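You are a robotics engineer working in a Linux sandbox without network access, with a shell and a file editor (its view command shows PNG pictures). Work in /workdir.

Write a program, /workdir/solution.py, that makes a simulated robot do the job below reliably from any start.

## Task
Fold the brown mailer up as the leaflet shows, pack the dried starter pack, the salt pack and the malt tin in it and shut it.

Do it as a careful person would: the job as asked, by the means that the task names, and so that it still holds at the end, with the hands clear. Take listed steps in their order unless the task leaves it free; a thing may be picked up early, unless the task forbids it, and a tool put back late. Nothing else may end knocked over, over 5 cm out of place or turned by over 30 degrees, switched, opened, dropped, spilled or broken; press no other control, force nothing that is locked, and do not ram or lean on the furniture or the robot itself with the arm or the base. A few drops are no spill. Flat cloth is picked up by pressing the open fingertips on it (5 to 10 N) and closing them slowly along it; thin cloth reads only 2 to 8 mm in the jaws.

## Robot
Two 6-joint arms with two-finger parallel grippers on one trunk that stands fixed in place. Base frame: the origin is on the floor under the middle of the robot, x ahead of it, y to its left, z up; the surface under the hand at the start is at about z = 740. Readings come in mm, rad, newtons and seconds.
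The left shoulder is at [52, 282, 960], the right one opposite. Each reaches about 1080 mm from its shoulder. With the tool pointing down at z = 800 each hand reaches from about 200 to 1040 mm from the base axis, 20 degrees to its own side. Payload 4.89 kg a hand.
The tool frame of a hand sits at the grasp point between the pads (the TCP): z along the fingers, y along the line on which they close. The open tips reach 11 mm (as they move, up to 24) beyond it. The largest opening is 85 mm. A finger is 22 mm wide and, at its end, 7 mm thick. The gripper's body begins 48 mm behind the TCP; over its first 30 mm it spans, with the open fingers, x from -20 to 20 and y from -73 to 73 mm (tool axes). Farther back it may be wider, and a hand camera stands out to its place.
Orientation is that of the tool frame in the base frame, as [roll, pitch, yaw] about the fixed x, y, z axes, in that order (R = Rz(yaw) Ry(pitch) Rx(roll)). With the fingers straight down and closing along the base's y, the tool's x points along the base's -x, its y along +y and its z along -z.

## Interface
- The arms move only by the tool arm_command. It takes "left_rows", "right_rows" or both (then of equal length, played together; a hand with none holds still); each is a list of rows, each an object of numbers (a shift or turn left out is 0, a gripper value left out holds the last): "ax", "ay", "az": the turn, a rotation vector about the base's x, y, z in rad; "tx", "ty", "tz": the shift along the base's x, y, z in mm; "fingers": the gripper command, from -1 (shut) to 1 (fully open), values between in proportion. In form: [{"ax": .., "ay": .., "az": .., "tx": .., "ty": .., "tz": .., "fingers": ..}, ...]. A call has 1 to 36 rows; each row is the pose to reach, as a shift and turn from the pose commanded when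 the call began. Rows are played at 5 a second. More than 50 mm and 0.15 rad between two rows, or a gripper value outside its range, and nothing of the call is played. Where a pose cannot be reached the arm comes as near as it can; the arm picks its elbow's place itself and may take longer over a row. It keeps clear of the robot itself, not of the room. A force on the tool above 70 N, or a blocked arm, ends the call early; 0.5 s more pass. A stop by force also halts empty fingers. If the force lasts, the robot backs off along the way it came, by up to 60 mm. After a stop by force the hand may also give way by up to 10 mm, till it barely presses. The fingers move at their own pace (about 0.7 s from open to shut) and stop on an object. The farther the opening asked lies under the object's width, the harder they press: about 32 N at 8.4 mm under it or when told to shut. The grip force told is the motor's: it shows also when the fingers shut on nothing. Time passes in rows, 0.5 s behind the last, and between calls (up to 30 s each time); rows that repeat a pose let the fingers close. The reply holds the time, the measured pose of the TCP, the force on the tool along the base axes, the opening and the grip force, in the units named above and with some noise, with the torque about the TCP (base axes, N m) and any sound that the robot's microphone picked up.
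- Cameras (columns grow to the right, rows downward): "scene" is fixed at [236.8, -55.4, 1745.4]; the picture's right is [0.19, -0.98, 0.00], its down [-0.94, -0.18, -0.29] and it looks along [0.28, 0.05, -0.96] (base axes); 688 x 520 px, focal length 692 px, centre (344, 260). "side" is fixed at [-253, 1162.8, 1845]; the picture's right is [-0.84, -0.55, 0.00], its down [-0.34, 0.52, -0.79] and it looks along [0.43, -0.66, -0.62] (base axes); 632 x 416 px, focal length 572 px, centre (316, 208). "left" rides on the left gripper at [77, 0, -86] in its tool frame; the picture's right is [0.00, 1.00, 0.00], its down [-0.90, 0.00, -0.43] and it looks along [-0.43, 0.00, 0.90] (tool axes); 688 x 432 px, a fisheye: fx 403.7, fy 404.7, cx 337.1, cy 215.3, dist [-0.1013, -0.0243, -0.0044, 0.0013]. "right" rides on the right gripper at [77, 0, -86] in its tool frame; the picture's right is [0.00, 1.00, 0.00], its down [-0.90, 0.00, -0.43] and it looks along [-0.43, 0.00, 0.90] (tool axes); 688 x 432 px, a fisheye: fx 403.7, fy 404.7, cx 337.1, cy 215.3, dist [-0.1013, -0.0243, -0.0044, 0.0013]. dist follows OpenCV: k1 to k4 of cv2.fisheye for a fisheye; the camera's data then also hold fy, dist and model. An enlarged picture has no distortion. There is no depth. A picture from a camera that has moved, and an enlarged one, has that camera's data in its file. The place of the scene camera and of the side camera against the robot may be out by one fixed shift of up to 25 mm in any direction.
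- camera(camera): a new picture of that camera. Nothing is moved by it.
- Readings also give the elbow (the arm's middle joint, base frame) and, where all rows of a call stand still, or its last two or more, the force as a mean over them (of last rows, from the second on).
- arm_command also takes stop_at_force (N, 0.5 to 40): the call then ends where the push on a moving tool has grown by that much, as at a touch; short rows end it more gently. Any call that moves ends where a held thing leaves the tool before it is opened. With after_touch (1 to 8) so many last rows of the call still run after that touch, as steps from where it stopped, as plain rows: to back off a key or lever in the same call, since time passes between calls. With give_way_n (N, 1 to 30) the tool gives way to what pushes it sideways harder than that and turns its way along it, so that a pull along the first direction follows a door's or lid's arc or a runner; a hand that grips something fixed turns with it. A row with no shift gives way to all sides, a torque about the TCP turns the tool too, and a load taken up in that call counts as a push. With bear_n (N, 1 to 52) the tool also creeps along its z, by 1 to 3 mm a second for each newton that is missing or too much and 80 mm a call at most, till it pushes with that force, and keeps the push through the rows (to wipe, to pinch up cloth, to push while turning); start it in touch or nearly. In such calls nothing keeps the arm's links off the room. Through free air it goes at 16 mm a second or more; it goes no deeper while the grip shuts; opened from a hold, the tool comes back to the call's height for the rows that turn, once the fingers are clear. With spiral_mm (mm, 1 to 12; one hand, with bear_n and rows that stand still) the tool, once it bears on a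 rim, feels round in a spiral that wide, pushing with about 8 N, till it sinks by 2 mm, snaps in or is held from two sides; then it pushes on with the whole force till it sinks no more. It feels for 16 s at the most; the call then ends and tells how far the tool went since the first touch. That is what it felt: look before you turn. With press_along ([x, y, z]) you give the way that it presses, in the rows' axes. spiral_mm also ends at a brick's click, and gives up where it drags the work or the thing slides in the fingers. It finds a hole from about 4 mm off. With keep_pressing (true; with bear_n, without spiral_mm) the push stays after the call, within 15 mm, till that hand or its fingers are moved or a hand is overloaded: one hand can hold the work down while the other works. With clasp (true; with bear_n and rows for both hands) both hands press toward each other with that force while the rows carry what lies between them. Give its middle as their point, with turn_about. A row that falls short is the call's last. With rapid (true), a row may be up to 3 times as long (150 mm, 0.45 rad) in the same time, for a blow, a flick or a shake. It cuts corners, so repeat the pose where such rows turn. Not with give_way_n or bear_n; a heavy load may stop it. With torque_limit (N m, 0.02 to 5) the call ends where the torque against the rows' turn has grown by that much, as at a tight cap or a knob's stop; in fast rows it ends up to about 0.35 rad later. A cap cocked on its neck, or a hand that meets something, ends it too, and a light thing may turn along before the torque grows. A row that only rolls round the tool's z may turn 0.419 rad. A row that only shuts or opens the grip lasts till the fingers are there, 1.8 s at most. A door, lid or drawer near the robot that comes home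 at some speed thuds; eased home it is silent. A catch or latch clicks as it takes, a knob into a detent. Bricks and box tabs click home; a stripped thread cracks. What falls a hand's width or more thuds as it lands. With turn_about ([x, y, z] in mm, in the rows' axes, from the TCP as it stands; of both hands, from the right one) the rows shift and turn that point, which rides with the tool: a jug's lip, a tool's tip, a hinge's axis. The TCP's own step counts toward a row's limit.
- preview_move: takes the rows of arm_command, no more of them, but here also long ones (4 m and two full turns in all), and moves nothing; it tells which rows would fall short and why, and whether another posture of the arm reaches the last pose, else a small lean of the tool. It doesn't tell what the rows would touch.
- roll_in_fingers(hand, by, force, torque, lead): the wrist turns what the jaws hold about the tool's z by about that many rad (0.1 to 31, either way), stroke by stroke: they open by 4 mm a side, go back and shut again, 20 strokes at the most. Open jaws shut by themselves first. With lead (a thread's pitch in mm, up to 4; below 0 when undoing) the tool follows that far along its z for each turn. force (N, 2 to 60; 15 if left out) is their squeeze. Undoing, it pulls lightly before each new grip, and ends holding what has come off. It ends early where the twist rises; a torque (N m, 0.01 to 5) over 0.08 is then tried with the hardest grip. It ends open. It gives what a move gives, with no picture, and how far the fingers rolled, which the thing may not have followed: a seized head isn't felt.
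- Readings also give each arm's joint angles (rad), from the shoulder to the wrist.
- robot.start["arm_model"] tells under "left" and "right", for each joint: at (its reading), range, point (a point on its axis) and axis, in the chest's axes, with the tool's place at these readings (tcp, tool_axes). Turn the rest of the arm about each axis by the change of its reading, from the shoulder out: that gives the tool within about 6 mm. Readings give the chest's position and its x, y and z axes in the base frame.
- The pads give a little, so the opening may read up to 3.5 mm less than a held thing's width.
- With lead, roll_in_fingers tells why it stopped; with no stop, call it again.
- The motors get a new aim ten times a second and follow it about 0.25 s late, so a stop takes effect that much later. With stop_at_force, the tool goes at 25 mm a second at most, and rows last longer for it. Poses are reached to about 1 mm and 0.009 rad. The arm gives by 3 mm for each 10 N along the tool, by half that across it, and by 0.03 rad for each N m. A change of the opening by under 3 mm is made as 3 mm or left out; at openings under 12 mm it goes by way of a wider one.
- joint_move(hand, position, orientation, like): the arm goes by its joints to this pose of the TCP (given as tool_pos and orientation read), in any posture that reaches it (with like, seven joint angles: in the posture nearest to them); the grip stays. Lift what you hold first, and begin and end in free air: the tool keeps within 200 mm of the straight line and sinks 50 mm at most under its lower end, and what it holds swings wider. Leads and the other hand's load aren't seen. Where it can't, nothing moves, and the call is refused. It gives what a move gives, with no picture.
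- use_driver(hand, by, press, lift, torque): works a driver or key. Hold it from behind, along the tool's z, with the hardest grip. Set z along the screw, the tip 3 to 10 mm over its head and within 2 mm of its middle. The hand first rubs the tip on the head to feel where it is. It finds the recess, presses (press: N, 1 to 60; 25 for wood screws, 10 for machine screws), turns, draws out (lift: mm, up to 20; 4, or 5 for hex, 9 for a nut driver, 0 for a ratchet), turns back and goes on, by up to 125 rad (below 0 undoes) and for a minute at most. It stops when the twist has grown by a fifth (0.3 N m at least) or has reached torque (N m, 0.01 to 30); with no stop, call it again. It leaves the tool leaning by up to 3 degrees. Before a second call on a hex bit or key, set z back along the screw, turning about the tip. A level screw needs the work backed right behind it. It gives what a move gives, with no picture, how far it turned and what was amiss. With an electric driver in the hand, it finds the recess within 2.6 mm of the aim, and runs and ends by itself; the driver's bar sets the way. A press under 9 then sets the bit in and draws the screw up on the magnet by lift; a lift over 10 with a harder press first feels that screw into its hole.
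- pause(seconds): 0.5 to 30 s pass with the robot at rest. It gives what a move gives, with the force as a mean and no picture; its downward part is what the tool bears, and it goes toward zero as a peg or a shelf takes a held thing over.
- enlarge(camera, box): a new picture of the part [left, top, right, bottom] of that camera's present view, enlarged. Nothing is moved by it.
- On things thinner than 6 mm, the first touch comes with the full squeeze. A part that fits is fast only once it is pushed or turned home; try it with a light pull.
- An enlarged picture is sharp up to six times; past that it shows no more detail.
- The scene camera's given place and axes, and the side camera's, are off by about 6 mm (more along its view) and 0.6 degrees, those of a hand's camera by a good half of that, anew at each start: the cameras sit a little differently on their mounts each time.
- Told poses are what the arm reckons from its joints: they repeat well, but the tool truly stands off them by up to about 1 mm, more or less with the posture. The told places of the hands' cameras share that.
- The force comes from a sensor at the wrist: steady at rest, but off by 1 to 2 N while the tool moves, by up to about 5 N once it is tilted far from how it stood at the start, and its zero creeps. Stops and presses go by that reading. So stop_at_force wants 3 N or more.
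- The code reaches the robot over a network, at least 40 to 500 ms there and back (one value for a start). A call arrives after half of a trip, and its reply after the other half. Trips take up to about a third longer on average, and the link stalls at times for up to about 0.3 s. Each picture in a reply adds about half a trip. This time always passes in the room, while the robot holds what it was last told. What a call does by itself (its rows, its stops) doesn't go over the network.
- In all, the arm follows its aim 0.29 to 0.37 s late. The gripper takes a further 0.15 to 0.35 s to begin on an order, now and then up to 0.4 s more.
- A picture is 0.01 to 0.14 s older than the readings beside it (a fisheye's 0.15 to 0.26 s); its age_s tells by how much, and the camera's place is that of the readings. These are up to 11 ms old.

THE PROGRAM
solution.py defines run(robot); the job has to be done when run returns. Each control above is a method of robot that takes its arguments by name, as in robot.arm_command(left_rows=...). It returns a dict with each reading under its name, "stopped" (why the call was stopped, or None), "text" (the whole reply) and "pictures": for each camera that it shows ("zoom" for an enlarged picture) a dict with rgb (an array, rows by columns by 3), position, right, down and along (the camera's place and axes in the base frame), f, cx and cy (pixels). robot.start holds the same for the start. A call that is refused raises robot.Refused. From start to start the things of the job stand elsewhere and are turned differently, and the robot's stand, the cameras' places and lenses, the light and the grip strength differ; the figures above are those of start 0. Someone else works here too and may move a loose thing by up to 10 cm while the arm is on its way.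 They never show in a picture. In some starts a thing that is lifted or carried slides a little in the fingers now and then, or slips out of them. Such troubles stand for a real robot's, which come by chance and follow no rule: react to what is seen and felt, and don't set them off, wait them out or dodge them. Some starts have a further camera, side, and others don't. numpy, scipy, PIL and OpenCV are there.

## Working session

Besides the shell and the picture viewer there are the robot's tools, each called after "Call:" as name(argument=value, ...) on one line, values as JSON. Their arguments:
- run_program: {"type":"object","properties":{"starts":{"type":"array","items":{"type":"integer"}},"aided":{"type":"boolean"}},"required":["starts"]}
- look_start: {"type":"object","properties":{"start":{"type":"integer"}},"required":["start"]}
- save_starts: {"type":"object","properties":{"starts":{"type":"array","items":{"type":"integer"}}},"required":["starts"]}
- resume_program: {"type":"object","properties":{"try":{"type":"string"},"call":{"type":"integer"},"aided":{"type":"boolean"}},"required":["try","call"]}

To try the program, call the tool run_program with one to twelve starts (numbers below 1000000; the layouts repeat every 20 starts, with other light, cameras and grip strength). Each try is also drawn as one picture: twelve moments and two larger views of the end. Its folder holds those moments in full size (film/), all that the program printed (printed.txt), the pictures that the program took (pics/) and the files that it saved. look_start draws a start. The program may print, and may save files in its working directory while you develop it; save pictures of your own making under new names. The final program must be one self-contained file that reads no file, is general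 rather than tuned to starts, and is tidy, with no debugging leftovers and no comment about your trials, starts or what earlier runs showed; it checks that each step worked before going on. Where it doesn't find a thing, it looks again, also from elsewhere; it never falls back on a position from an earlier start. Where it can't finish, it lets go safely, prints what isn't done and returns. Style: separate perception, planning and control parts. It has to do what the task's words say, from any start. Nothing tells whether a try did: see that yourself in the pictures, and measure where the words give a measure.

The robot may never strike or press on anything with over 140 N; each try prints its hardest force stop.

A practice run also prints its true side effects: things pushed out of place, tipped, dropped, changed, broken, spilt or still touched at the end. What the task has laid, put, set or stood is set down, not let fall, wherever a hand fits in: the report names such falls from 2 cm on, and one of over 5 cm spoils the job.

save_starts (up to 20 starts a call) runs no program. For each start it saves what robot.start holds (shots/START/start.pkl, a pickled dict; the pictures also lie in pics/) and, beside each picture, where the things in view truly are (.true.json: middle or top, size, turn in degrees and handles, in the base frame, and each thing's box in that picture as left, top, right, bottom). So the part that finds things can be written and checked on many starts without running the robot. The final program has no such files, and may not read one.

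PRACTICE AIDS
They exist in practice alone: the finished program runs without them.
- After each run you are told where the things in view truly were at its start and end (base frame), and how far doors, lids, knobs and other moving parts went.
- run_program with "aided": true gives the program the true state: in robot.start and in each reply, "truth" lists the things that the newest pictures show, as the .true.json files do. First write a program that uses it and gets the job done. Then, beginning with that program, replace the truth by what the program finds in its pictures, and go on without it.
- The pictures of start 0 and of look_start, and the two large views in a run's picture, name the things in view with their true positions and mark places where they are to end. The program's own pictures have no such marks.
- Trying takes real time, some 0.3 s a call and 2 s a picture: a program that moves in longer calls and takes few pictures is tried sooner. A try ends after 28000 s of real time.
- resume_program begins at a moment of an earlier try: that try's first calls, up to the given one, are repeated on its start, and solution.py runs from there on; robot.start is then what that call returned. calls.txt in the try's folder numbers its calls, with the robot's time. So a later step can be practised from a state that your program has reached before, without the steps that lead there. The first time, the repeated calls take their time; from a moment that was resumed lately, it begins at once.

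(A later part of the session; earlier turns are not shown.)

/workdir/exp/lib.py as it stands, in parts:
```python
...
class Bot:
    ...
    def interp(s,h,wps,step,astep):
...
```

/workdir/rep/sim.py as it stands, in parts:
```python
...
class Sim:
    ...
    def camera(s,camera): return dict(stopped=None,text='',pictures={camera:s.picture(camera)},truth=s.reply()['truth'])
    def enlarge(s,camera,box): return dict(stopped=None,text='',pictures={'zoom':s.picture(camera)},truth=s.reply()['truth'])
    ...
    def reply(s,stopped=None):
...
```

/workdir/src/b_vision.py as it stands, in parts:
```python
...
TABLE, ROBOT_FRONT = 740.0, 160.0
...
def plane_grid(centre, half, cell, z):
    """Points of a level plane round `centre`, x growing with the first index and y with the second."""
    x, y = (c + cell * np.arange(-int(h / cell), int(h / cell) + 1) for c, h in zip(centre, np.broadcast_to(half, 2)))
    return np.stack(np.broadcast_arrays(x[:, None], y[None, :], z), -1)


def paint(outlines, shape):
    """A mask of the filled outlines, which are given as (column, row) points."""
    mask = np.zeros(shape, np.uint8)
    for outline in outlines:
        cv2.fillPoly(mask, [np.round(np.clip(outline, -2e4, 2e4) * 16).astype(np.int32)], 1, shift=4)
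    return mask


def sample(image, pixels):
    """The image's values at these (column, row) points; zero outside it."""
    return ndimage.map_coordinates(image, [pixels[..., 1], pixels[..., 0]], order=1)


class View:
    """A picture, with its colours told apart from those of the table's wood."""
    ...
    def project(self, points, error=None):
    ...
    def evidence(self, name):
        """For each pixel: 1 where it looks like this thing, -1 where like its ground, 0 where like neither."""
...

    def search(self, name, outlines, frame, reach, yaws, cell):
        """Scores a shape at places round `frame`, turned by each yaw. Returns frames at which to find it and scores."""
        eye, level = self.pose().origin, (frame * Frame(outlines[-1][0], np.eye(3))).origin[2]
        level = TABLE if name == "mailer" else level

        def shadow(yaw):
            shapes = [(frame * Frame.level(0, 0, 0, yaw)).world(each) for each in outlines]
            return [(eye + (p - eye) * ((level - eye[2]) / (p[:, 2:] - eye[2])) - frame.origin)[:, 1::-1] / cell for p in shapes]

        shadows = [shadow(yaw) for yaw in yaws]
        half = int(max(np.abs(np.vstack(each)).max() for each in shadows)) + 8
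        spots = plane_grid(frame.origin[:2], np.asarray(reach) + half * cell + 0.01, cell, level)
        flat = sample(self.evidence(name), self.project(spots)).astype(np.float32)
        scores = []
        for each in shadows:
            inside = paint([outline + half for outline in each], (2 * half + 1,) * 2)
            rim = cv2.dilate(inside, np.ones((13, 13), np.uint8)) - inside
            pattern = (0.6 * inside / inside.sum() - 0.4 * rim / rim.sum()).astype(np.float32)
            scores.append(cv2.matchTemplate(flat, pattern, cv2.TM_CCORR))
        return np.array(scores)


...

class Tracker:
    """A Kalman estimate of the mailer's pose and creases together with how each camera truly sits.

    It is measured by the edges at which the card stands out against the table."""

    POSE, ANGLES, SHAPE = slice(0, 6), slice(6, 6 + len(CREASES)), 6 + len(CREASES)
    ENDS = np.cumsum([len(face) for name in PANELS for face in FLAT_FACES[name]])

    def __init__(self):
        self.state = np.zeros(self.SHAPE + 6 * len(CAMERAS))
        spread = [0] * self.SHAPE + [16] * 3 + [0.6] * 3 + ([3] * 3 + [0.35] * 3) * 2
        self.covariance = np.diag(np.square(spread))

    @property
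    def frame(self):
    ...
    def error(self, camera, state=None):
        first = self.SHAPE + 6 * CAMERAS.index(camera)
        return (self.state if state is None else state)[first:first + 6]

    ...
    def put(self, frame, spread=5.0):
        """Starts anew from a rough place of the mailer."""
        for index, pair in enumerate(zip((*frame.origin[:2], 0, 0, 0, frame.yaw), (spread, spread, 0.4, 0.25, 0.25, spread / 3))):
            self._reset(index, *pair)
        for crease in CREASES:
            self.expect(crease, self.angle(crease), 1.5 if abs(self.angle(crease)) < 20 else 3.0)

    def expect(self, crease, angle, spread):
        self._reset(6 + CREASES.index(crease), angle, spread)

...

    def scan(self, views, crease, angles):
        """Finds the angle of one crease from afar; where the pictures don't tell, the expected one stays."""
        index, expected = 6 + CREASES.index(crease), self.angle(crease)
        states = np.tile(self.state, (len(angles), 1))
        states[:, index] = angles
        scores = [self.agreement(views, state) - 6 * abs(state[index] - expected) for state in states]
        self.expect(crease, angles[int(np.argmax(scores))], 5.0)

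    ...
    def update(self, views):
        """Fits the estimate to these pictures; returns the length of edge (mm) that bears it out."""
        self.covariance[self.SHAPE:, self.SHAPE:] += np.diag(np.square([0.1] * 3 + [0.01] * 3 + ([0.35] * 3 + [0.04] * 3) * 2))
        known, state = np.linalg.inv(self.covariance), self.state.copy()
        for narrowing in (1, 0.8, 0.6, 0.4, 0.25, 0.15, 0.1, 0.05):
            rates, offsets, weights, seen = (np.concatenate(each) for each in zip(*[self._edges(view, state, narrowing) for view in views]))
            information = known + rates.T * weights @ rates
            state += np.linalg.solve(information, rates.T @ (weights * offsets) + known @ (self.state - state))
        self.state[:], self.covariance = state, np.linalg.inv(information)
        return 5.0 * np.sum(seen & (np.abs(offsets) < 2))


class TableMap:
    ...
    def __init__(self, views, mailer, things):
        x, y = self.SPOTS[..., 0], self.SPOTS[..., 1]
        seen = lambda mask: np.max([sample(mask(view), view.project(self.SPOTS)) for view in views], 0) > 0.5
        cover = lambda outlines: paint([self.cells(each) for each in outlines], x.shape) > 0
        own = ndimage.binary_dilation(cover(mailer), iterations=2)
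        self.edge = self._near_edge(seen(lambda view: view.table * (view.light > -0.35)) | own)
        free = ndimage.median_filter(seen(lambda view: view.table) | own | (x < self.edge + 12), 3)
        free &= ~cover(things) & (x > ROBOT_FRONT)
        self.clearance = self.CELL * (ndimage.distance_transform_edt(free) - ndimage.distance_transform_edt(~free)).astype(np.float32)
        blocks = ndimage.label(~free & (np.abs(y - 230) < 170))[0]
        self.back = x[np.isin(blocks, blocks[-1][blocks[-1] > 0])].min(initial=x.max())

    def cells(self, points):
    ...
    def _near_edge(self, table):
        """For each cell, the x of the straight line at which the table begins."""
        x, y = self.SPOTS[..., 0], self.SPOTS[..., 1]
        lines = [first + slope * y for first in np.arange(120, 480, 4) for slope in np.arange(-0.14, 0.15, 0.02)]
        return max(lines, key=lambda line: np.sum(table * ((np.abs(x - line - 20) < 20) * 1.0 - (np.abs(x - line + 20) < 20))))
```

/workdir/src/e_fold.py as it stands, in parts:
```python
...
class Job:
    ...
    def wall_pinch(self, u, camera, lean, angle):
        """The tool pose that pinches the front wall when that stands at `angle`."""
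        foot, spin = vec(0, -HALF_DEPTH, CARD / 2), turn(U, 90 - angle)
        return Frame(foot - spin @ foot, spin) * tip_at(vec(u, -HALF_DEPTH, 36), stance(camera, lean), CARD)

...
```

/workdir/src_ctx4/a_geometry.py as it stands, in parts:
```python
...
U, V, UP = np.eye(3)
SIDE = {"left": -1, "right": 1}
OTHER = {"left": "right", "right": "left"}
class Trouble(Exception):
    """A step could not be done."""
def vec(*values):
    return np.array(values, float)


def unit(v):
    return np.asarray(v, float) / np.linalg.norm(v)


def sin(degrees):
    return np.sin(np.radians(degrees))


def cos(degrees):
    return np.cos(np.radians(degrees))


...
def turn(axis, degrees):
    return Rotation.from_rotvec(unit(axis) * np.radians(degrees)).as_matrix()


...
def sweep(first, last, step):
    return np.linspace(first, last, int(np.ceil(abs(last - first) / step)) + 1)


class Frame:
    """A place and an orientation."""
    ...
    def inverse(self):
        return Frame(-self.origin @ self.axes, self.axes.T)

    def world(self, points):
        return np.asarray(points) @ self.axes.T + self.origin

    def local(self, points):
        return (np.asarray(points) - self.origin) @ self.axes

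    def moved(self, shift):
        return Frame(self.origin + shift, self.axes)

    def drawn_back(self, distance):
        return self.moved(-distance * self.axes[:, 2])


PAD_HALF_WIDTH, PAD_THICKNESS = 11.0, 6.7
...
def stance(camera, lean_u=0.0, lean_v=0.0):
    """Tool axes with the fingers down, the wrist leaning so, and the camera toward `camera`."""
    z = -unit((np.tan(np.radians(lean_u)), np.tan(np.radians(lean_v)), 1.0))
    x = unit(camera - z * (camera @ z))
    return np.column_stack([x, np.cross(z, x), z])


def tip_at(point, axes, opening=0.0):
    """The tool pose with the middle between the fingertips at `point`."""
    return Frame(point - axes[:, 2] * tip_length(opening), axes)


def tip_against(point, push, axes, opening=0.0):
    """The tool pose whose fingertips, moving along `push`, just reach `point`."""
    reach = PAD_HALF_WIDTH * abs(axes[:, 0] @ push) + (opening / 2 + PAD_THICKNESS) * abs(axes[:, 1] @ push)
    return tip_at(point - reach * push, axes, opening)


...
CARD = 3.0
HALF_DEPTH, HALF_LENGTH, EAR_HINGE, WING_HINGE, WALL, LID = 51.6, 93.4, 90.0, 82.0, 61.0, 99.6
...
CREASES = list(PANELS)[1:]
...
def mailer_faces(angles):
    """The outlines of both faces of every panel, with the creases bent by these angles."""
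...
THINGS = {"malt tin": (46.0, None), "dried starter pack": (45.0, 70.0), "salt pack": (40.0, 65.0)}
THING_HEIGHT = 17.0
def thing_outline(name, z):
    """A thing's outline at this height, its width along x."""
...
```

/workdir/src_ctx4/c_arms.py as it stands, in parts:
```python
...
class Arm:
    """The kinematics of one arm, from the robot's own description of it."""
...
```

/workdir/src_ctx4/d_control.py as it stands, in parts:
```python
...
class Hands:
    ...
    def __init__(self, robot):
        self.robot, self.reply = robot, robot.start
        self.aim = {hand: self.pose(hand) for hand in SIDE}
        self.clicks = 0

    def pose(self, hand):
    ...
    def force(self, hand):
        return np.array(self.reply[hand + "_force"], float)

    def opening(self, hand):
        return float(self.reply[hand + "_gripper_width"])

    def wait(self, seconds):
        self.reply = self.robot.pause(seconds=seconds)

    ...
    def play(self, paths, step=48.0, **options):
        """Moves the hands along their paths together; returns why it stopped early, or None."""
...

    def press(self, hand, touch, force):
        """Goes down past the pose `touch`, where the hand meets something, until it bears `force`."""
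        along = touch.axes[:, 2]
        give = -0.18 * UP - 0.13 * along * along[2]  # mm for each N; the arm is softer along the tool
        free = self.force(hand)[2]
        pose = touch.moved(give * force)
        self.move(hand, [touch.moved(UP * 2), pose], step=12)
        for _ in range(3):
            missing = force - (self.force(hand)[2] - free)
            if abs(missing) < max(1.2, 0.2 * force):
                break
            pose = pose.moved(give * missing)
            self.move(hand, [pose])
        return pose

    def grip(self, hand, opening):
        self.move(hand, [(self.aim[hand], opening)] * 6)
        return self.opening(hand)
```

View /workdir/view/a.png

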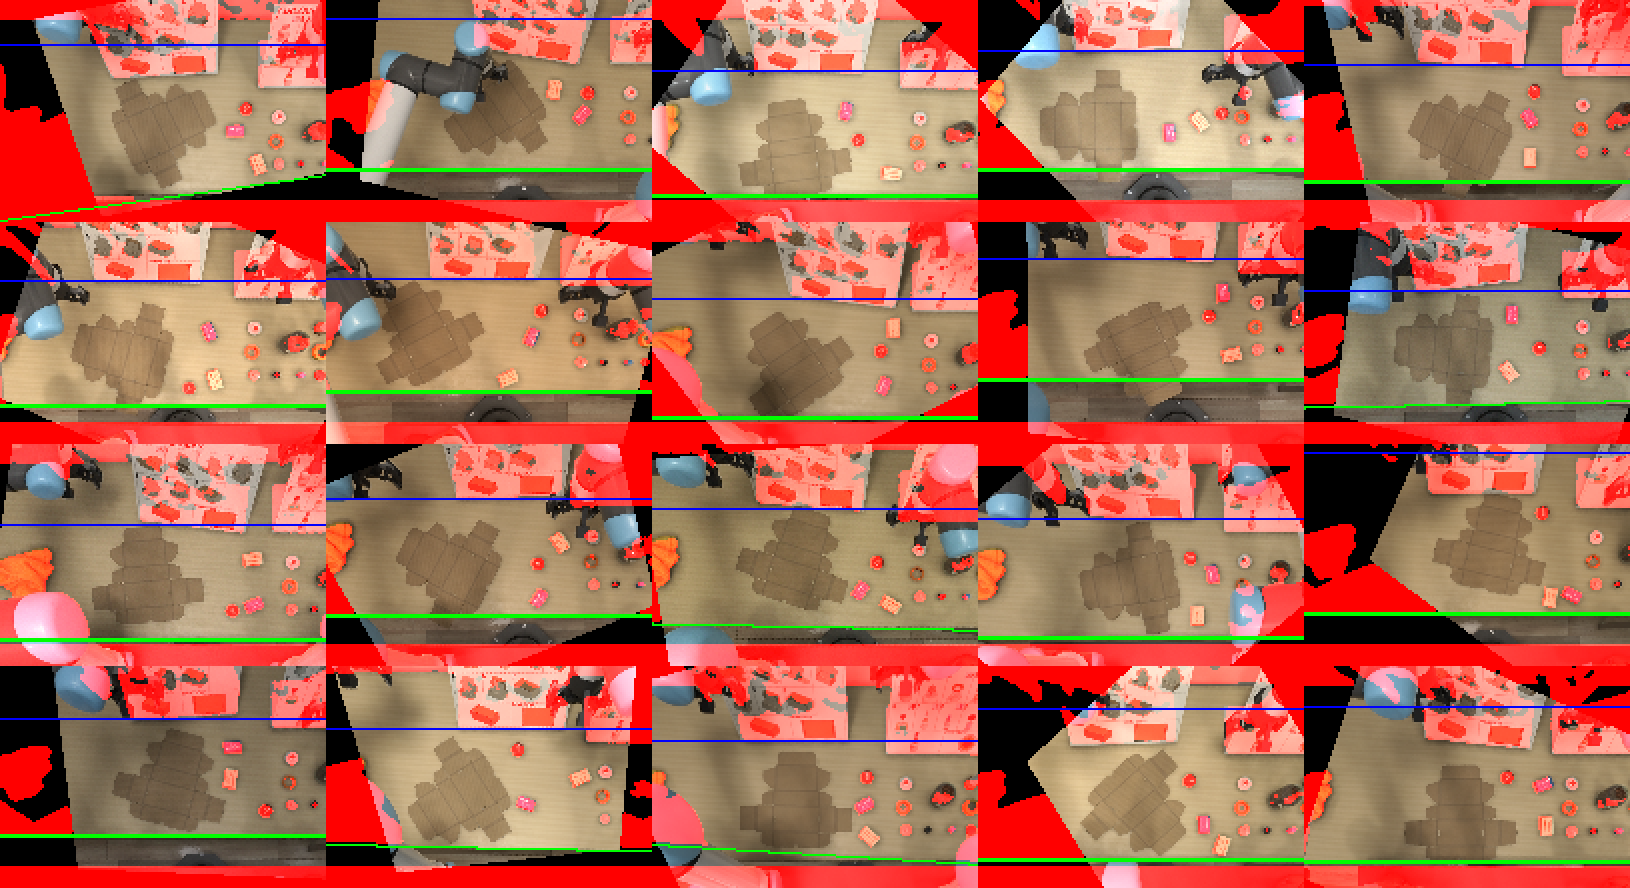

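```bash
cd /workdir && python3 - <<'E'
p='src/b_vision.py'; s=open(p).read()
s=s.replace('''        blocks = ndimage.label(~free & (np.abs(y - 230) < 170))[0]
        self.back = x[np.isin(blocks, blocks[-1][blocks[-1] > 0])].min(initial=x.max())
''','''        broad = ndimage.binary_opening(ndimage.binary_closing(~free, iterations=3), np.ones((5, 15)))
        self.back = x[broad & (np.abs(y - 200) < 170) & (x > self.edge + 250)].min(initial=x.max())
''').replace('np.arange(-0.14, 0.15, 0.02)','np.arange(-0.04, 0.05, 0.02)')
s=s.replace('''        for crease in CREASES:
            self.expect(crease, self.angle(crease), 1.5 if abs(self.angle(crease)) < 20 else 3.0)
''','''        for crease in CREASES:
            self.expect(crease, self.angle(crease), 1.5 if abs(self.angle(crease)) < 20 or crease in self.locked else 5.0)
''').replace('''        self.covariance = np.diag(np.square(spread))
''','''        self.covariance = np.diag(np.square(spread))
        self.locked = set()
''')
s=s.replace('''    def scan(self, views, crease, angles):
        """Finds the angle of one crease from afar; where the pictures don't tell, the expected one stays."""
        index, expected = 6 + CREASES.index(crease), self.angle(crease)
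''','''    def scan(self, views, crease):
        """Finds the angle of one crease from afar; where the pictures don't tell, the expected one stays."""
        index, expected = 6 + CREASES.index(crease), self.angle(crease)
        angles = np.r_[expected, np.arange(0, 101, 7)]
''')
s=s.replace('''        self.state[:], self.covariance = state, np.linalg.inv(information)
        return 5.0 * np.sum(seen & (np.abs(offsets) < 2))
''','''        length = 5.0 * np.sum(seen & (np.abs(offsets) < 2))
        if length < 400:
            raise Trouble("the mailer is not where it was expected")
        self.state[:], self.covariance = state, np.linalg.inv(information)
        return length
''')
a=s.index('    def search(self, name'); b=s.index('class Tracker')
s=s[:a]+'''    def search(self, name, outlines, near, reach, yaws, cell):
        """Scores a shape at the places round the frame `near`, turned by each of the yaws."""
        eye, level = self.pose().origin, near.origin[2] + outlines[-1][0, 2]

        def shadow(yaw):
            shapes = [(near * Frame.level(0, 0, 0, yaw)).world(each) for each in outlines]
            return [(eye + (p - eye) * ((level - eye[2]) / (p[:, 2:] - eye[2])) - near.origin)[:, 1::-1] / cell for p in shapes]

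        shadows = [shadow(yaw) for yaw in yaws]
        half = int(max(np.abs(np.vstack(each)).max() for each in shadows)) + 8
        spots = plane_grid(near.origin[:2], np.asarray(reach) + half * cell + 0.01, cell, level)
        flat = sample(self.evidence(name), self.project(spots)).astype(np.float32)
        scores = []
        for each in shadows:
            inside = paint([outline + half for outline in each], (2 * half + 1,) * 2)
            rim = cv2.dilate(inside, np.ones((13, 13), np.uint8)) - inside
            pattern = (0.6 * inside / inside.sum() - 0.4 * rim / rim.sum()).astype(np.float32)
            scores.append(cv2.matchTemplate(flat, pattern, cv2.TM_CCORR))
        return Matches(np.array(scores), near, yaws, cell)


class Matches:
    """The scores of a search, by yaw and place."""

    def __init__(self, scores, near, yaws, cell):
        self.scores, self.near, self.yaws, self.cell = scores, near, yaws, cell
        self.middle = np.array(scores.shape) // 2

    def best(self):
        """The frame that fits best and its score. The next call gives the best one elsewhere."""
        k, i, j = np.unravel_index(np.argmax(self.scores), self.scores.shape)
        score, far = float(self.scores[k, i, j]), int(40 / self.cell)
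        self.scores[:, max(i - far, 0):i + far, max(j - far, 0):j + far] = -1
        shift = vec(i - self.middle[1], j - self.middle[2], 0) * self.cell
        return (self.near * Frame.level(0, 0, 0, self.yaws[k])).moved(shift), score

    def unmoved(self):
        """The best score close to the frame round which was searched."""
        return float(self.scores[tuple(slice(m - 1, m + 2) for m in self.middle)].max())


'''+s[b:]
s+='''

class Eyes:
    """Takes the pictures and finds the mailer and the things in them."""

    def __init__(self, robot):
        self.robot, self.tracker = robot, Tracker()
        self.scene = None

    def view(self, camera):
        view = View(camera, self.robot.camera(camera=camera)["pictures"][camera], self.tracker.error(camera))
        if camera == "scene":
            self.scene = view
        return view

    def zoom(self, point, width):
        """An enlarged scene picture, so many millimetres wide, round a point."""
        size = np.array(self.scene.shape[::-1])
        box = size * min(1, width * self.scene.picture["f"] / np.linalg.norm(point - self.scene.told.origin) / size[0])
        corner = np.clip(self.scene.project(point) - box / 2, 0, size - box)
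        picture = self.robot.enlarge(camera="scene", box=[int(each) for each in (*corner, *(corner + box))])["pictures"]["zoom"]
        return View("scene", picture, self.tracker.error("scene"))

    def _match_mailer(self, view, near, reach, span):
        outlines = mailer_faces(self.tracker.state[Tracker.ANGLES])[::2]
        return view.search("mailer", outlines[::-1], near, reach, np.arange(-span, span + 1, 3.0), 4)

    def seek_mailer(self):
        """The mailer's rough place, anywhere on the table."""
        frame, score = self._match_mailer(self.view("scene"), Frame.level(470, 200, TABLE, 0), (320, 450), 180).best()
        if score < 0.4:
            raise Trouble("the mailer was not found")
        return frame

    def gauge_hand(self, hand, rough, first):
        """Learns from a picture of the flat blank how this hand's camera sits."""
        view = self.view(hand)
        if first:
            self.tracker.put(self._match_mailer(view, rough, 70, 6).best()[0])
        self.tracker.update([view])

    def gauge_scene(self, rough):
        """Learns how the scene camera sits, in whose newest picture the blank seemed to lie at `rough`."""
        self.tracker.error("scene")[:2] += (self.tracker.frame.origin - rough.origin)[:2]
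        self.tracker.update([self.scene])

    def measure_mailer(self, expected, cameras, creases):
        """The mailer's exact place. The creases named may stand at any angle, the others about as before."""
        views = [self.zoom(expected.world((0, 40, 40)), 600)] + [self.view(camera) for camera in cameras]
        before = {crease: self.tracker.angle(crease) for crease in creases}

        def settle(frame):
            self.tracker.put(frame)
            for crease, angle in before.items():
                self.tracker.expect(crease, angle, 5.0)
            for crease in creases:
                self.tracker.scan(views, crease)

        settle(expected)
        matches = self._match_mailer(views[0], expected, 130, 45)
        unmoved, (elsewhere, score) = matches.unmoved(), matches.best()
        if score > unmoved + 0.06:
            settle(elsewhere)
        self.tracker.update(views)
        return self.tracker.frame

    def match_thing(self, view, name, near, reach, cell):
        outlines = [thing_outline(name, z) for z in np.linspace(0, THING_HEIGHT, 4)]
        return view.search(name, outlines, near, reach, np.arange(-90, 90, 2.0 * cell) if THINGS[name][1] else [0], cell)

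    def seek_thing(self, name):
        """Likely places of a thing anywhere in the newest scene picture, the likeliest first."""
        matches = self.match_thing(self.scene, name, Frame.level(480, 50, TABLE, -90), (320, 500), 2.5)
        places = [matches.best() for _ in range(3)]
        return [frame for frame, score in places if score > max(0.3, places[0][1] - 0.25)]

    def measure_thing(self, name, near):
        """The thing's exact place as the right hand's camera sees it, or None."""
        view = self.view("right")
        rough = self.match_thing(view, name, near, 130, 2.5).best()[0]
        frame, score = self.match_thing(view, name, rough, 10, 1.0).best()
        return frame if score > 0.45 else None

    def sees_inside(self, name, box):
        """Whether the thing lies in the box."""
        view = self.zoom(box.world((0, 0, 30)), 320)
        frame, score = self.match_thing(view, name, box.moved(UP * CARD), 80, 2.0).best()
        return score > 0.3 and bool(np.all(np.abs(box.local(frame.origin)[:2]) < (72, 38)))
'''
open(p,'w').write(s)
E
cat > src/e_skills.py <<'E'


def panel_point(hinge, out, angle, radius):
    """A point on the outer face of a panel that has swung up by `angle`."""
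    return (hinge + UP * CARD / 2 + radius * (out * cos(angle) + UP * sin(angle))
            + CARD / 2 * (out * sin(angle) - UP * cos(angle)))


def finger_at(point, toward, axes, opening, behind=0.0):
    """The tool pose with the tip of the finger on the side `toward` at `point`, `behind` its pad's face."""
    across = unit(axes[:, 1] * (axes[:, 1] @ toward))
    return tip_at(point - across * (opening / 2 + behind), axes, opening)


class Folder:
    """The motions that fold and fill the mailer. Their poses are in the mailer's frame, `box`."""

    def __init__(self, hands):
        self.hands, self.box = hands, None
        self.doing = dict.fromkeys(SIDE, "waiting")
        self.way_out = {}
        self.taken_from = None

    # --- coming and going ---

    def _placed(self, hand, path):
        if self.doing[hand] not in ("pinching", "pressing"):
            self.doing[hand] = "moving"
        return [(self.box * p[0], p[1]) if isinstance(p, tuple) else self.box * p for p in path]

    def move(self, hand, path, step=48.0):
        self.hands.move(hand, self._placed(hand, path), step)

    def travel(self, hand, path, step=48.0):
        self.hands.travel(hand, self._placed(hand, path), step)

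    def here(self, hand):
        return self.box.inverse() * self.hands.aim[hand]

    def swing(self, hand, pose, opening=None):
        self.hands.swing(hand, self._placed(hand, [pose])[0], opening)

    def aside(self, hand):
        """Takes a hand out of the scene camera's view and of the other arm's way."""
        if self.doing[hand] != "aside":
            self.hands.swing(hand, aside_pose(hand))
            self.doing[hand] = "aside"

    def park(self, hand, before=()):
        """Takes a hand to its side of the mailer, where its camera looks at that."""
        if before:
            self.travel(hand, before)
        if self.doing[hand] != "parked":
            self.hands.swing(hand, park_pose(hand, self.box))
            self.doing[hand] = "parked"

    def release(self, hand, opening=32):
        """Lets go of the mailer and draws the hand clear of it."""
        eased = self.box.inverse() * self.hands.pose(hand)
        if self.doing[hand] == "pinching":
            self.move(hand, [(eased, opening)] * 4)
        elif self.doing[hand] == "pressing" and self.hands.opening(hand) > 20:
            self.move(hand, [(eased, 85)] * 3)
        way = self.way_out.pop(hand, [-eased.axes[:, 2] * far for far in (8, 90)])
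        self.doing[hand] = "moving"
        self.travel(hand, [eased.moved(shift) for shift in way])

    def let_go(self, hand):
        if self.doing[hand] not in ("waiting", "aside", "parked"):
            self.release(hand)
        self.park(hand)

    def clear(self):
        """Puts down what is held and takes both hands away, wherever they were stopped."""
        if self.taken_from is not None:
            self.put_back()
        for hand in sorted(SIDE, key=lambda each: self.doing[each] != "moving"):
            if self.doing[hand] not in ("waiting", "aside", "parked") and self.hands.pose(hand).origin[2] < TABLE + 250:
                self.release(hand)
                self.travel(hand, [self.here(hand).moved(UP * max(0, 240 - self.here(hand).origin[2]))])
            self.aside(hand)

    # --- holding ---

    def hold_down(self, hand, point, axes, opening=0, force=28):
        touch = tip_against(point, -UP, axes, opening)
        self.swing(hand, touch.moved(UP * 70).drawn_back(30), opening)
        self.travel(hand, [touch.moved(UP * 10)], step=30)
        self.doing[hand] = "pressing"
        self.hands.press(hand, self.box * touch, force)

    def hold_side(self, hand):
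        s = SIDE[hand]
        self.hold_down(hand, vec(s * 178, 0, CARD), stance(s * U, s * 22), 70, 24)

    def pinch(self, hand):
        self.doing[hand] = "pinching"
        if not 1.2 < self.hands.grip(hand, 0) < 6:
            raise Trouble(f"the {hand} hand did not get hold of the card")

    def hold_front(self, hand, gap=50):
        if self.doing[hand] == "pinching":
            return
        s = SIDE[hand]
        pinch = wall_pinch(s * 45, s * U, s * 17, 88)
        self.swing(hand, pinch.drawn_back(100), gap)
        self.travel(hand, [pinch], step=30)
        self.pinch(hand)
        self.hands.press(hand, self.hands.aim[hand], 5)

    def hold_under_flap(self, hand):
        """Pinches the front wall from the front, as the folded flap and wing bar the way from above."""
        if self.doing[hand] == "pinching":
            return
        s = SIDE[hand]
        pinch, way = wall_pinch(s * 24, s * U, 0, 88), [UP * 36, vec(0, -55, 40), vec(s * 50, -80, 110)]
        self.swing(hand, pinch.moved(way[-1]), 30)
        self.travel(hand, [pinch.moved(shift) for shift in way[1::-1]] + [pinch], step=30)
        self.way_out[hand] = way
        self.pinch(hand)
        self.hands.press(hand, self.hands.aim[hand], 5)

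    def hold_back(self, hand, slack):
        """Pinches the top of the lid and stands the back wall, which leans at `slack`, upright by it."""
        s = SIDE[hand]

        def pose(wall, lid):
            crease = vec(s * 45, HALF_DEPTH, CARD / 2) + WALL * vec(0, cos(wall), sin(wall))
            return Frame(crease, turn(U, wall + lid - 90)) * tip_at(vec(0, 0, 93), stance(s * U, s * 10), CARD)

        above = pose(slack, 1).drawn_back(100)
        self.swing(hand, above.moved(vec(s * 60, -110, 0)), 80)
        self.travel(hand, [above, pose(slack, 1)], step=35)
        self.pinch(hand)
        self.move(hand, [pose(a, np.interp(a, (slack - 1, 91), (1, 3))) for a in sweep(slack, 91, 4)])
        self.hands.press(hand, self.hands.aim[hand], 5)

    def back_stop(self):
        """Sets the left fingertips behind the box, so that it can't slide away from the other hand."""
        stop = tip_against(vec(0, HALF_DEPTH + CARD / 2, 26), -V, stance(-V, 0, 66))
        self.park("left")
        self.swing("left", stop.drawn_back(150).moved(UP * 30), 0)
        self.travel("left", [stop.drawn_back(50), stop.moved(V * 6)], step=30)
        self.doing["left"] = "pressing"
        self.way_out["left"] = [V * 8, V * 8 - stop.axes[:, 2] * 150 + UP * 30]
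        self.move("left", [stop.moved(-V)])

    def carry(self, hand, route):
        """Slides the mailer, which this hand pinches, through the frames of a route."""
        if route:
            pinch = self.here(hand)
            self.hands.move(hand, [frame * pinch.moved(UP * 2) for frame in [self.box, *route]] + [route[-1] * pinch], step=25)
            self.box = route[-1]

    # --- front and back wall ---

    def prise_front_wall(self, hand, u, squeeze):
        """Presses the fingertips against the flat wall's edge, carries it up by friction, then pushes it on."""
        hinge = vec(u, -HALF_DEPTH, 0)
        pose = lambda a, r: tip_against(panel_point(hinge, -V, a, r), V, PRISING)
        beside = pose(0, WALL + 7)
        self.swing(hand, beside.moved(UP * 110), 0)
        self.travel(hand, [beside.moved(UP * 10)], step=30)
        free = self.hands.force(hand) @ self.box.axes[:, 1]
        down = self.box.inverse() * self.hands.press(hand, self.box * beside, 2.0)
        advance = 9.0
        while True:
            self.move(hand, [down.moved(V * advance)] * 2, step=4)
            missing = squeeze + self.hands.force(hand) @ self.box.axes[:, 1] - free
            if missing < 2:
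                break
            advance += min(missing / 3.0, 4.0)
            if advance > 28:
                raise Trouble("the front wall's edge was not felt")
        interference = squeeze / 3.5
        hinge = hinge + V * (advance - 7 - interference)
        path = [pose(a, WALL - interference) for a in np.r_[sweep(3, 24, 3), sweep(29, 44, 5)]]
        self.move(hand, path + [pose(42, WALL), pose(36, WALL + 6), pose(12, WALL + 8)])
        low = lambda a: pose(a, WALL).moved(-UP * np.interp(a, (4, 24, 90), (0, 18, 13)))
        self.move(hand, [low(a) for a in sweep(8, 88, 8)] + [pose(a, 48) for a in sweep(96, 115, 8)])
        back = [pose(a, 48) for a in sweep(115, 90, 13)] + [low(a) for a in (76, 60, 44)]
        self.travel(hand, back + [low(44).moved(vec(0, -15, 90))])

    def slide(self, hand, pinch, route):
        """Takes the blank by its half-raised front wall and slides it along a route."""
        wide = pinch.moved(vec(0, -10, -2))
        self.swing(hand, wide.moved(UP * 100), 72)
        self.travel(hand, [wide], step=30)
        self.pinch(hand)
        self.box = self.box * Frame(wide.origin - pinch.origin + UP * 2, np.eye(3))
        self.carry(hand, route)
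        self.release(hand, 72)

    def fold_front_wall(self, top):
        """Bends the front wall far over, as it springs back a good part of the way."""
        pose = lambda a: wall_pinch(45, U, 17, a)
        self.hold_front("right", 66)
        sunk = UP * (self.here("right").origin[2] - pose(88).origin[2])
        self.move("right", [pose(a).moved(sunk) for a in sweep(88, top, 6)])
        self.hands.wait(20)
        self.move("right", [pose(a).moved(sunk) for a in sweep(top, 88, 8)])

    def scoop(self, hand, point, axes, pivot, heel, pitch):
        """Slides the shut fingers under a flat panel while the other hand tips the mailer up by its front wall."""
        holder, under = OTHER[hand], tip_at(point, axes)
        outside = under.moved(-unit(axes[:, 2] * vec(1, 1, 0)) * 60)
        level, about = self.here(holder), vec(SIDE[holder] * pivot, -HALF_DEPTH, 0)
        spin = turn(V, SIDE[holder] * heel) @ turn(U, pitch)
        self.move(holder, [Frame(about + spin @ (level.origin - about), spin @ level.axes)], step=15)
        try:
            self.swing(hand, outside.moved(UP * 60), 0)
            self.travel(hand, [outside, under], step=40)
        finally:
            self.move(holder, [level], step=15)

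    def fold_back_wall(self, top):
        """Swings back wall, lid and flap up together, and far over."""
        hinge, axes = vec(-54, HALF_DEPTH, 0), turn(UP, -12) @ stance(U, -60)
        pose = lambda a: tip_against(panel_point(hinge, V, a, 184), -V * sin(a) + UP * cos(a), axes)
        self.hold_front("right")
        self.scoop("left", vec(-54, 238, 13), axes, 200, 15, 16)
        self.release("right", 44)
        self.hold_down("right", vec(0, 2, CARD), stance(-V, 12, -16))
        self.move("left", [pose(a) for a in np.r_[sweep(12, 96, 7), sweep(84, 36, 12)]])
        self.release("right")
        self.hold_side("right")
        self.move("left", [pose(a) for a in sweep(44, top, 8)])
        self.hands.wait(20)
        back = [pose(a) for a in sweep(top, 60, 13)]
        self.park("left", back + [back[-1].moved(vec(-150, 0, 20))])
        self.let_go("right")

    # --- ears and wings ---

    def _fold_in(self, hand, hinge, end, radius, lean, lean_back, top, slack):
        """Swings an ear or wing round its upright crease; `end` is 1 at the back and -1 at the front."""
        s, foot, spin = SIDE[hand], vec(0, end * HALF_DEPTH, CARD / 2), turn(U, -end * slack)
        wall = Frame(foot - spin @ foot, spin)

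        def pose(a):
            along, push = vec(s * cos(a), -end * sin(a), 0), vec(-s * sin(a), -end * cos(a), 0)
            axes = turn(UP, s * end * np.interp(a, (0, 50, 120), (8, 0, -lean_back))) @ stance(-V, s * lean)
            return wall * tip_against(hinge + radius * along - push * CARD / 2, push, axes)

        self.travel(hand, [(pose(-28).drawn_back(90), 0), pose(-28)])
        self.move(hand, [pose(a) for a in sweep(-15, top, 14)])
        self.hands.wait(3)
        self.travel(hand, [pose(a) for a in sweep(top, 55, 22)] + [pose(55).drawn_back(80)])

    def fold_ear(self, hand, end):
        hinge = vec(SIDE[hand] * EAR_HINGE, end * HALF_DEPTH, 22)
        self._fold_in(hand, hinge, end, 37, 58, 24 if end > 0 else 12, 160, 8 if end > 0 else 2)

    def fold_wing(self, hand, top):
        self._fold_in(hand, vec(SIDE[hand] * WING_HINGE, HALF_DEPTH + 2, 104), 1, 39, 62, 18, top, 0)

    # --- side walls ---

    def raise_side(self, hand):
        s = SIDE[hand]
        hinge, out, axes = vec(s * HALF_LENGTH, -26, 0), s * U, stance(-s * U, s * 60)
        pose = lambda a: tip_against(panel_point(hinge, out, a, 104), -out * sin(a) + UP * cos(a), axes)
        self.scoop(hand, hinge + out * 104 + UP * 13, axes, 120, 12, 4)
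        self.move(hand, [pose(a) for a in sweep(18, 98, 10)] + [pose(98)] * 3)
        self.park(hand, [pose(a) for a in sweep(98, 50, 16)] + [pose(50).moved(out * 80)])

    def roll(self, hand, raised, bent):
        """Stands the outer wall up and rolls the inner one over the ears, from the angles at which they rest."""
        s, gap = SIDE[hand], 52.0

        def pose(outer, top):
            """The inner fingertip on the inner wall; it keeps its place there, as sliding would curl the finger."""
            way = lambda a: vec(s * cos(a), 0, sin(a))
            touch = (vec(s * HALF_LENGTH, -4, CARD / 2) + WALL * way(outer) + 7 * way(outer + min(top, 90))
                     + 37 * way(outer + top) + CARD / 2 * way(outer + top - 90))
            axes = stance(-V, s * np.interp(outer + top, (90, 180, 244), (32, 22, 0)), -10)
            return finger_at(touch, -s * U, axes, gap, np.interp(outer + top, (130, 190), (PAD_THICKNESS, 0)))

        start = pose(raised - 11, bent)
        self.travel(hand, [(start.moved(vec(s * 55, 0, 40)), gap), start.moved(vec(s * 40, 0, 0))])
        path = [pose(a, bent) for a in sweep(raised, 90, 8)] + [pose(90, a) for a in sweep(bent + 10, 154, 8)]
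        self.move(hand, path, step=9)
        self.doing[hand] = "pinching"

    def seat(self, hand):
        """Squeezes the doubled wall and works it down until its tab clicks into the slot."""
        pinch = tip_at(vec(SIDE[hand] * 90, -4, 24), stance(-V, 0, -10), 10)
        clicks = self.hands.clicks
        for depth in (15, 18, 21):
            self.move(hand, [(pinch, 0)] * 12)
            for _ in range(2):
                if self.hands.opening(hand) > 11.5:
                    self.hands.grip(hand, 26)
                    self.hands.grip(hand, 0)
            self.move(hand, [pinch.moved(-UP * depth)] * 2, step=3)
            loose = [(pinch.moved(-UP * 4), 14)] * 6 + [(pinch.moved(-UP * 4), 10.7)] * 6
            self.move(hand, loose + [pinch.moved(-UP * 9)] * 3 + [(pinch.moved(-UP * 4), 26)] * 4)
            if self.hands.clicks > clicks:
                self.move(hand, [(pinch, 0)] * 6)
                return
        raise Trouble(f"the {hand} tab did not click into its slot")

    # --- packing, with the right hand ---

    def hover(self, pose):
        self.swing("right", self.box.inverse() * pose, 85)
        self.hands.wait(0.5)

    def holds(self, width):
        return abs(self.hands.opening("right") - width) < 3.6

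    def pick(self, grasp, width):
        """Takes a thing across its width; `grasp` is the tool's pose in the base frame."""
        self.hands.swing("right", grasp.moved(UP * 40), width + 22)
        self.hands.move("right", [grasp], step=20)
        self.hands.grip("right", width - 6)
        if not self.holds(width):
            self.hands.grip("right", width + 22)
            raise Trouble("the thing was not where the fingers closed")
        self.taken_from = grasp
        self.hands.travel("right", [grasp.moved(UP * 45)], step=30)

    def put_back(self):
        grasp, self.taken_from = self.taken_from, None
        here = self.hands.aim["right"]
        self.hands.travel("right", [here.moved(UP * max(0, TABLE + 110 - here.origin[2]))])
        self.hands.swing("right", grasp.moved(UP * 60))
        self.hands.play({"right": [grasp]}, stop_at_force=6)
        self.hands.grip("right", self.hands.opening("right") + 20)

    def put(self, down, width):
        """Carries the held thing over the right wall and sets it down with the tool at `down`."""
        beside = Frame(vec(215, -15, down.origin[2] + 42), down.axes)
        self.swing("right", beside)
        for path in ([beside.moved(vec(-45, 0, 40)), down.moved(vec(0, -5, 80))], [down.moved(UP * 26)], []):
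            if not self.holds(width):
                self.taken_from = None
                raise Trouble("the thing slipped out of the fingers")
            if path:
                self.travel("right", path, step=35)
        self.hands.play({"right": [self.box * down] * 2}, stop_at_force=6)
        self.hands.grip("right", width + 5)
        self.taken_from = None
        self.move("right", [down.moved(UP * 26)], step=15)

    def shove(self, first, last, axes):
        """Pushes a thing's face along the floor of the box with the shut fingers."""
        way = unit(last - first)
        pose = lambda p: tip_against(p + UP * 15, way, axes)
        self.move("right", [(self.here("right"), 0)] * 4 + [pose(first - way * 8).moved(UP * 22), pose(first - way * 8)], step=15)
        self.move("right", [pose(last)] * 2, step=6)
        self.move("right", [pose(last - way * 6), pose(last - way * 6).moved(UP * 24)], step=15)

    def leave_box(self):
        up = self.here("right").moved(vec(0, -8, 60))
        self.park("right", [up, up.moved(vec(150, -30, 20))])

    # --- the lid ---

    def fold_flap(self):
        """Creases the flap only so far that it still springs against the front wall and holds the lid."""
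        crease, gap = vec(-62, HALF_DEPTH + 2, CARD / 2 + WALL + LID), 9.0
        pose = lambda a: tip_at(crease + turn(U, a) @ vec(0, 0, 33), turn(U, a) @ np.column_stack([UP, -V, U]), gap)
        self.travel("left", [(Frame(vec(-230, 0, 190), stance(-V, -60)), 40), pose(0).drawn_back(110), pose(0)])
        self.hands.grip("left", gap)
        self.move("left", [pose(a) for a in np.r_[sweep(0, 108, 8), sweep(108, 48, 8)]])
        self.hands.grip("left", 34)
        self.park("left", [pose(48).drawn_back(110)])

    def tuck_in(self):
        """Brings the lid down with the flap bent so far that it passes behind the front wall."""
        hinge, gap = vec(10, HALF_DEPTH, CARD / 2 + WALL), 44.0

        def pose(lid, flap):
            """The front finger's tip on the flap while the rear finger's lies on the lid."""
            lid_axes, flap_axes = turn(U, lid), turn(U, lid + flap)
            crease = hinge + lid_axes @ vec(0, 0, LID)
            on_flap = crease + flap_axes @ vec(0, CARD / 2, 32)
            inward, down = lid_axes @ V, lid_axes @ -UP
            depth = CARD / 2 - (on_flap - crease) @ inward
            on_lid = on_flap + inward * depth + down * np.sqrt(gap ** 2 - depth ** 2)
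            across = unit(on_lid - on_flap)
            return tip_at((on_lid + on_flap) / 2, np.column_stack([U, -across, np.cross(U, -across)]), gap)

        start = finger_at(hinge + vec(0, -27, 145), -V, stance(U), gap)
        self.swing("right", start.moved(vec(0, -150, 50)), gap)
        self.travel("right", [start.moved(UP * 30)])
        free = self.hands.force("right")[2]
        self.move("right", [start, start.moved(vec(0, -4, -30)), start.moved(vec(0, -18, -50)), pose(32, 108), pose(40, 114)], step=12)
        for bend in (117, 125, 133):
            self.move("right", [pose(46, bend), pose(51, bend)], step=8)
            self.move("right", [pose(a, bend - 0.3 * (a - 56)) for a in sweep(54, 66, 2)] + [pose(66, bend - 3)] * 2)
            if self.hands.force("right")[2] - free < 7:
                break
        else:
            raise Trouble("the flap did not go in")
        self.move("right", [on_lid(66.5, *each) for each in zip(np.linspace(-21, -6, 9), np.linspace(48, 80, 9))])

    def press_lid(self, first):
        """Presses the lid shut from the angle `first` with one finger, and holds it so for a while."""
        self.move("right", [on_lid(first)] * 2 + [on_lid(a) for a in sweep(first + 3, 94, 3)])
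        self.hands.wait(10)
        self.park("right", [(on_lid(94)[0].moved(UP * z), 85) for z in (3, 8, 80)])


def on_lid(angle, lean=-6, opening=80):
    """The tool pose, with its opening, in which the rear fingertip lies on the lid."""
    point = vec(10, HALF_DEPTH, CARD / 2 + WALL) + turn(U, angle) @ vec(0, CARD / 2, 58)
    return finger_at(point, V, stance(U, 0, lean), opening), opening
E
python3 - <<'E'
p='/workdir/src/d_control.py'; s=open(p).read()
s=s.replace('''        self.aim = {hand: self.pose(hand) for hand in SIDE}
        self.clicks = 0
''','''        self.arms = {hand: Arm(robot.start, hand) for hand in SIDE}
        self.aim = {hand: self.pose(hand) for hand in SIDE}
        self.clicks = 0
''')
s=s.replace('''    def press(self, hand''','''    def swing(self, hand, pose, opening=None):
        """Travels straight to a pose, the wrist turning the way round that its joints allow."""
        path = self.arms[hand].transit(np.array(self.reply[hand + "_joint angles"])[Arm.JOINTS], self.aim[hand], pose)
        self.travel(hand, [(each, opening) for each in path])

    def press(self, hand''')
open(p,'w').write(s)
E
cat >> src/c_arms.py <<'E'
E
```

```text
(no output)
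```

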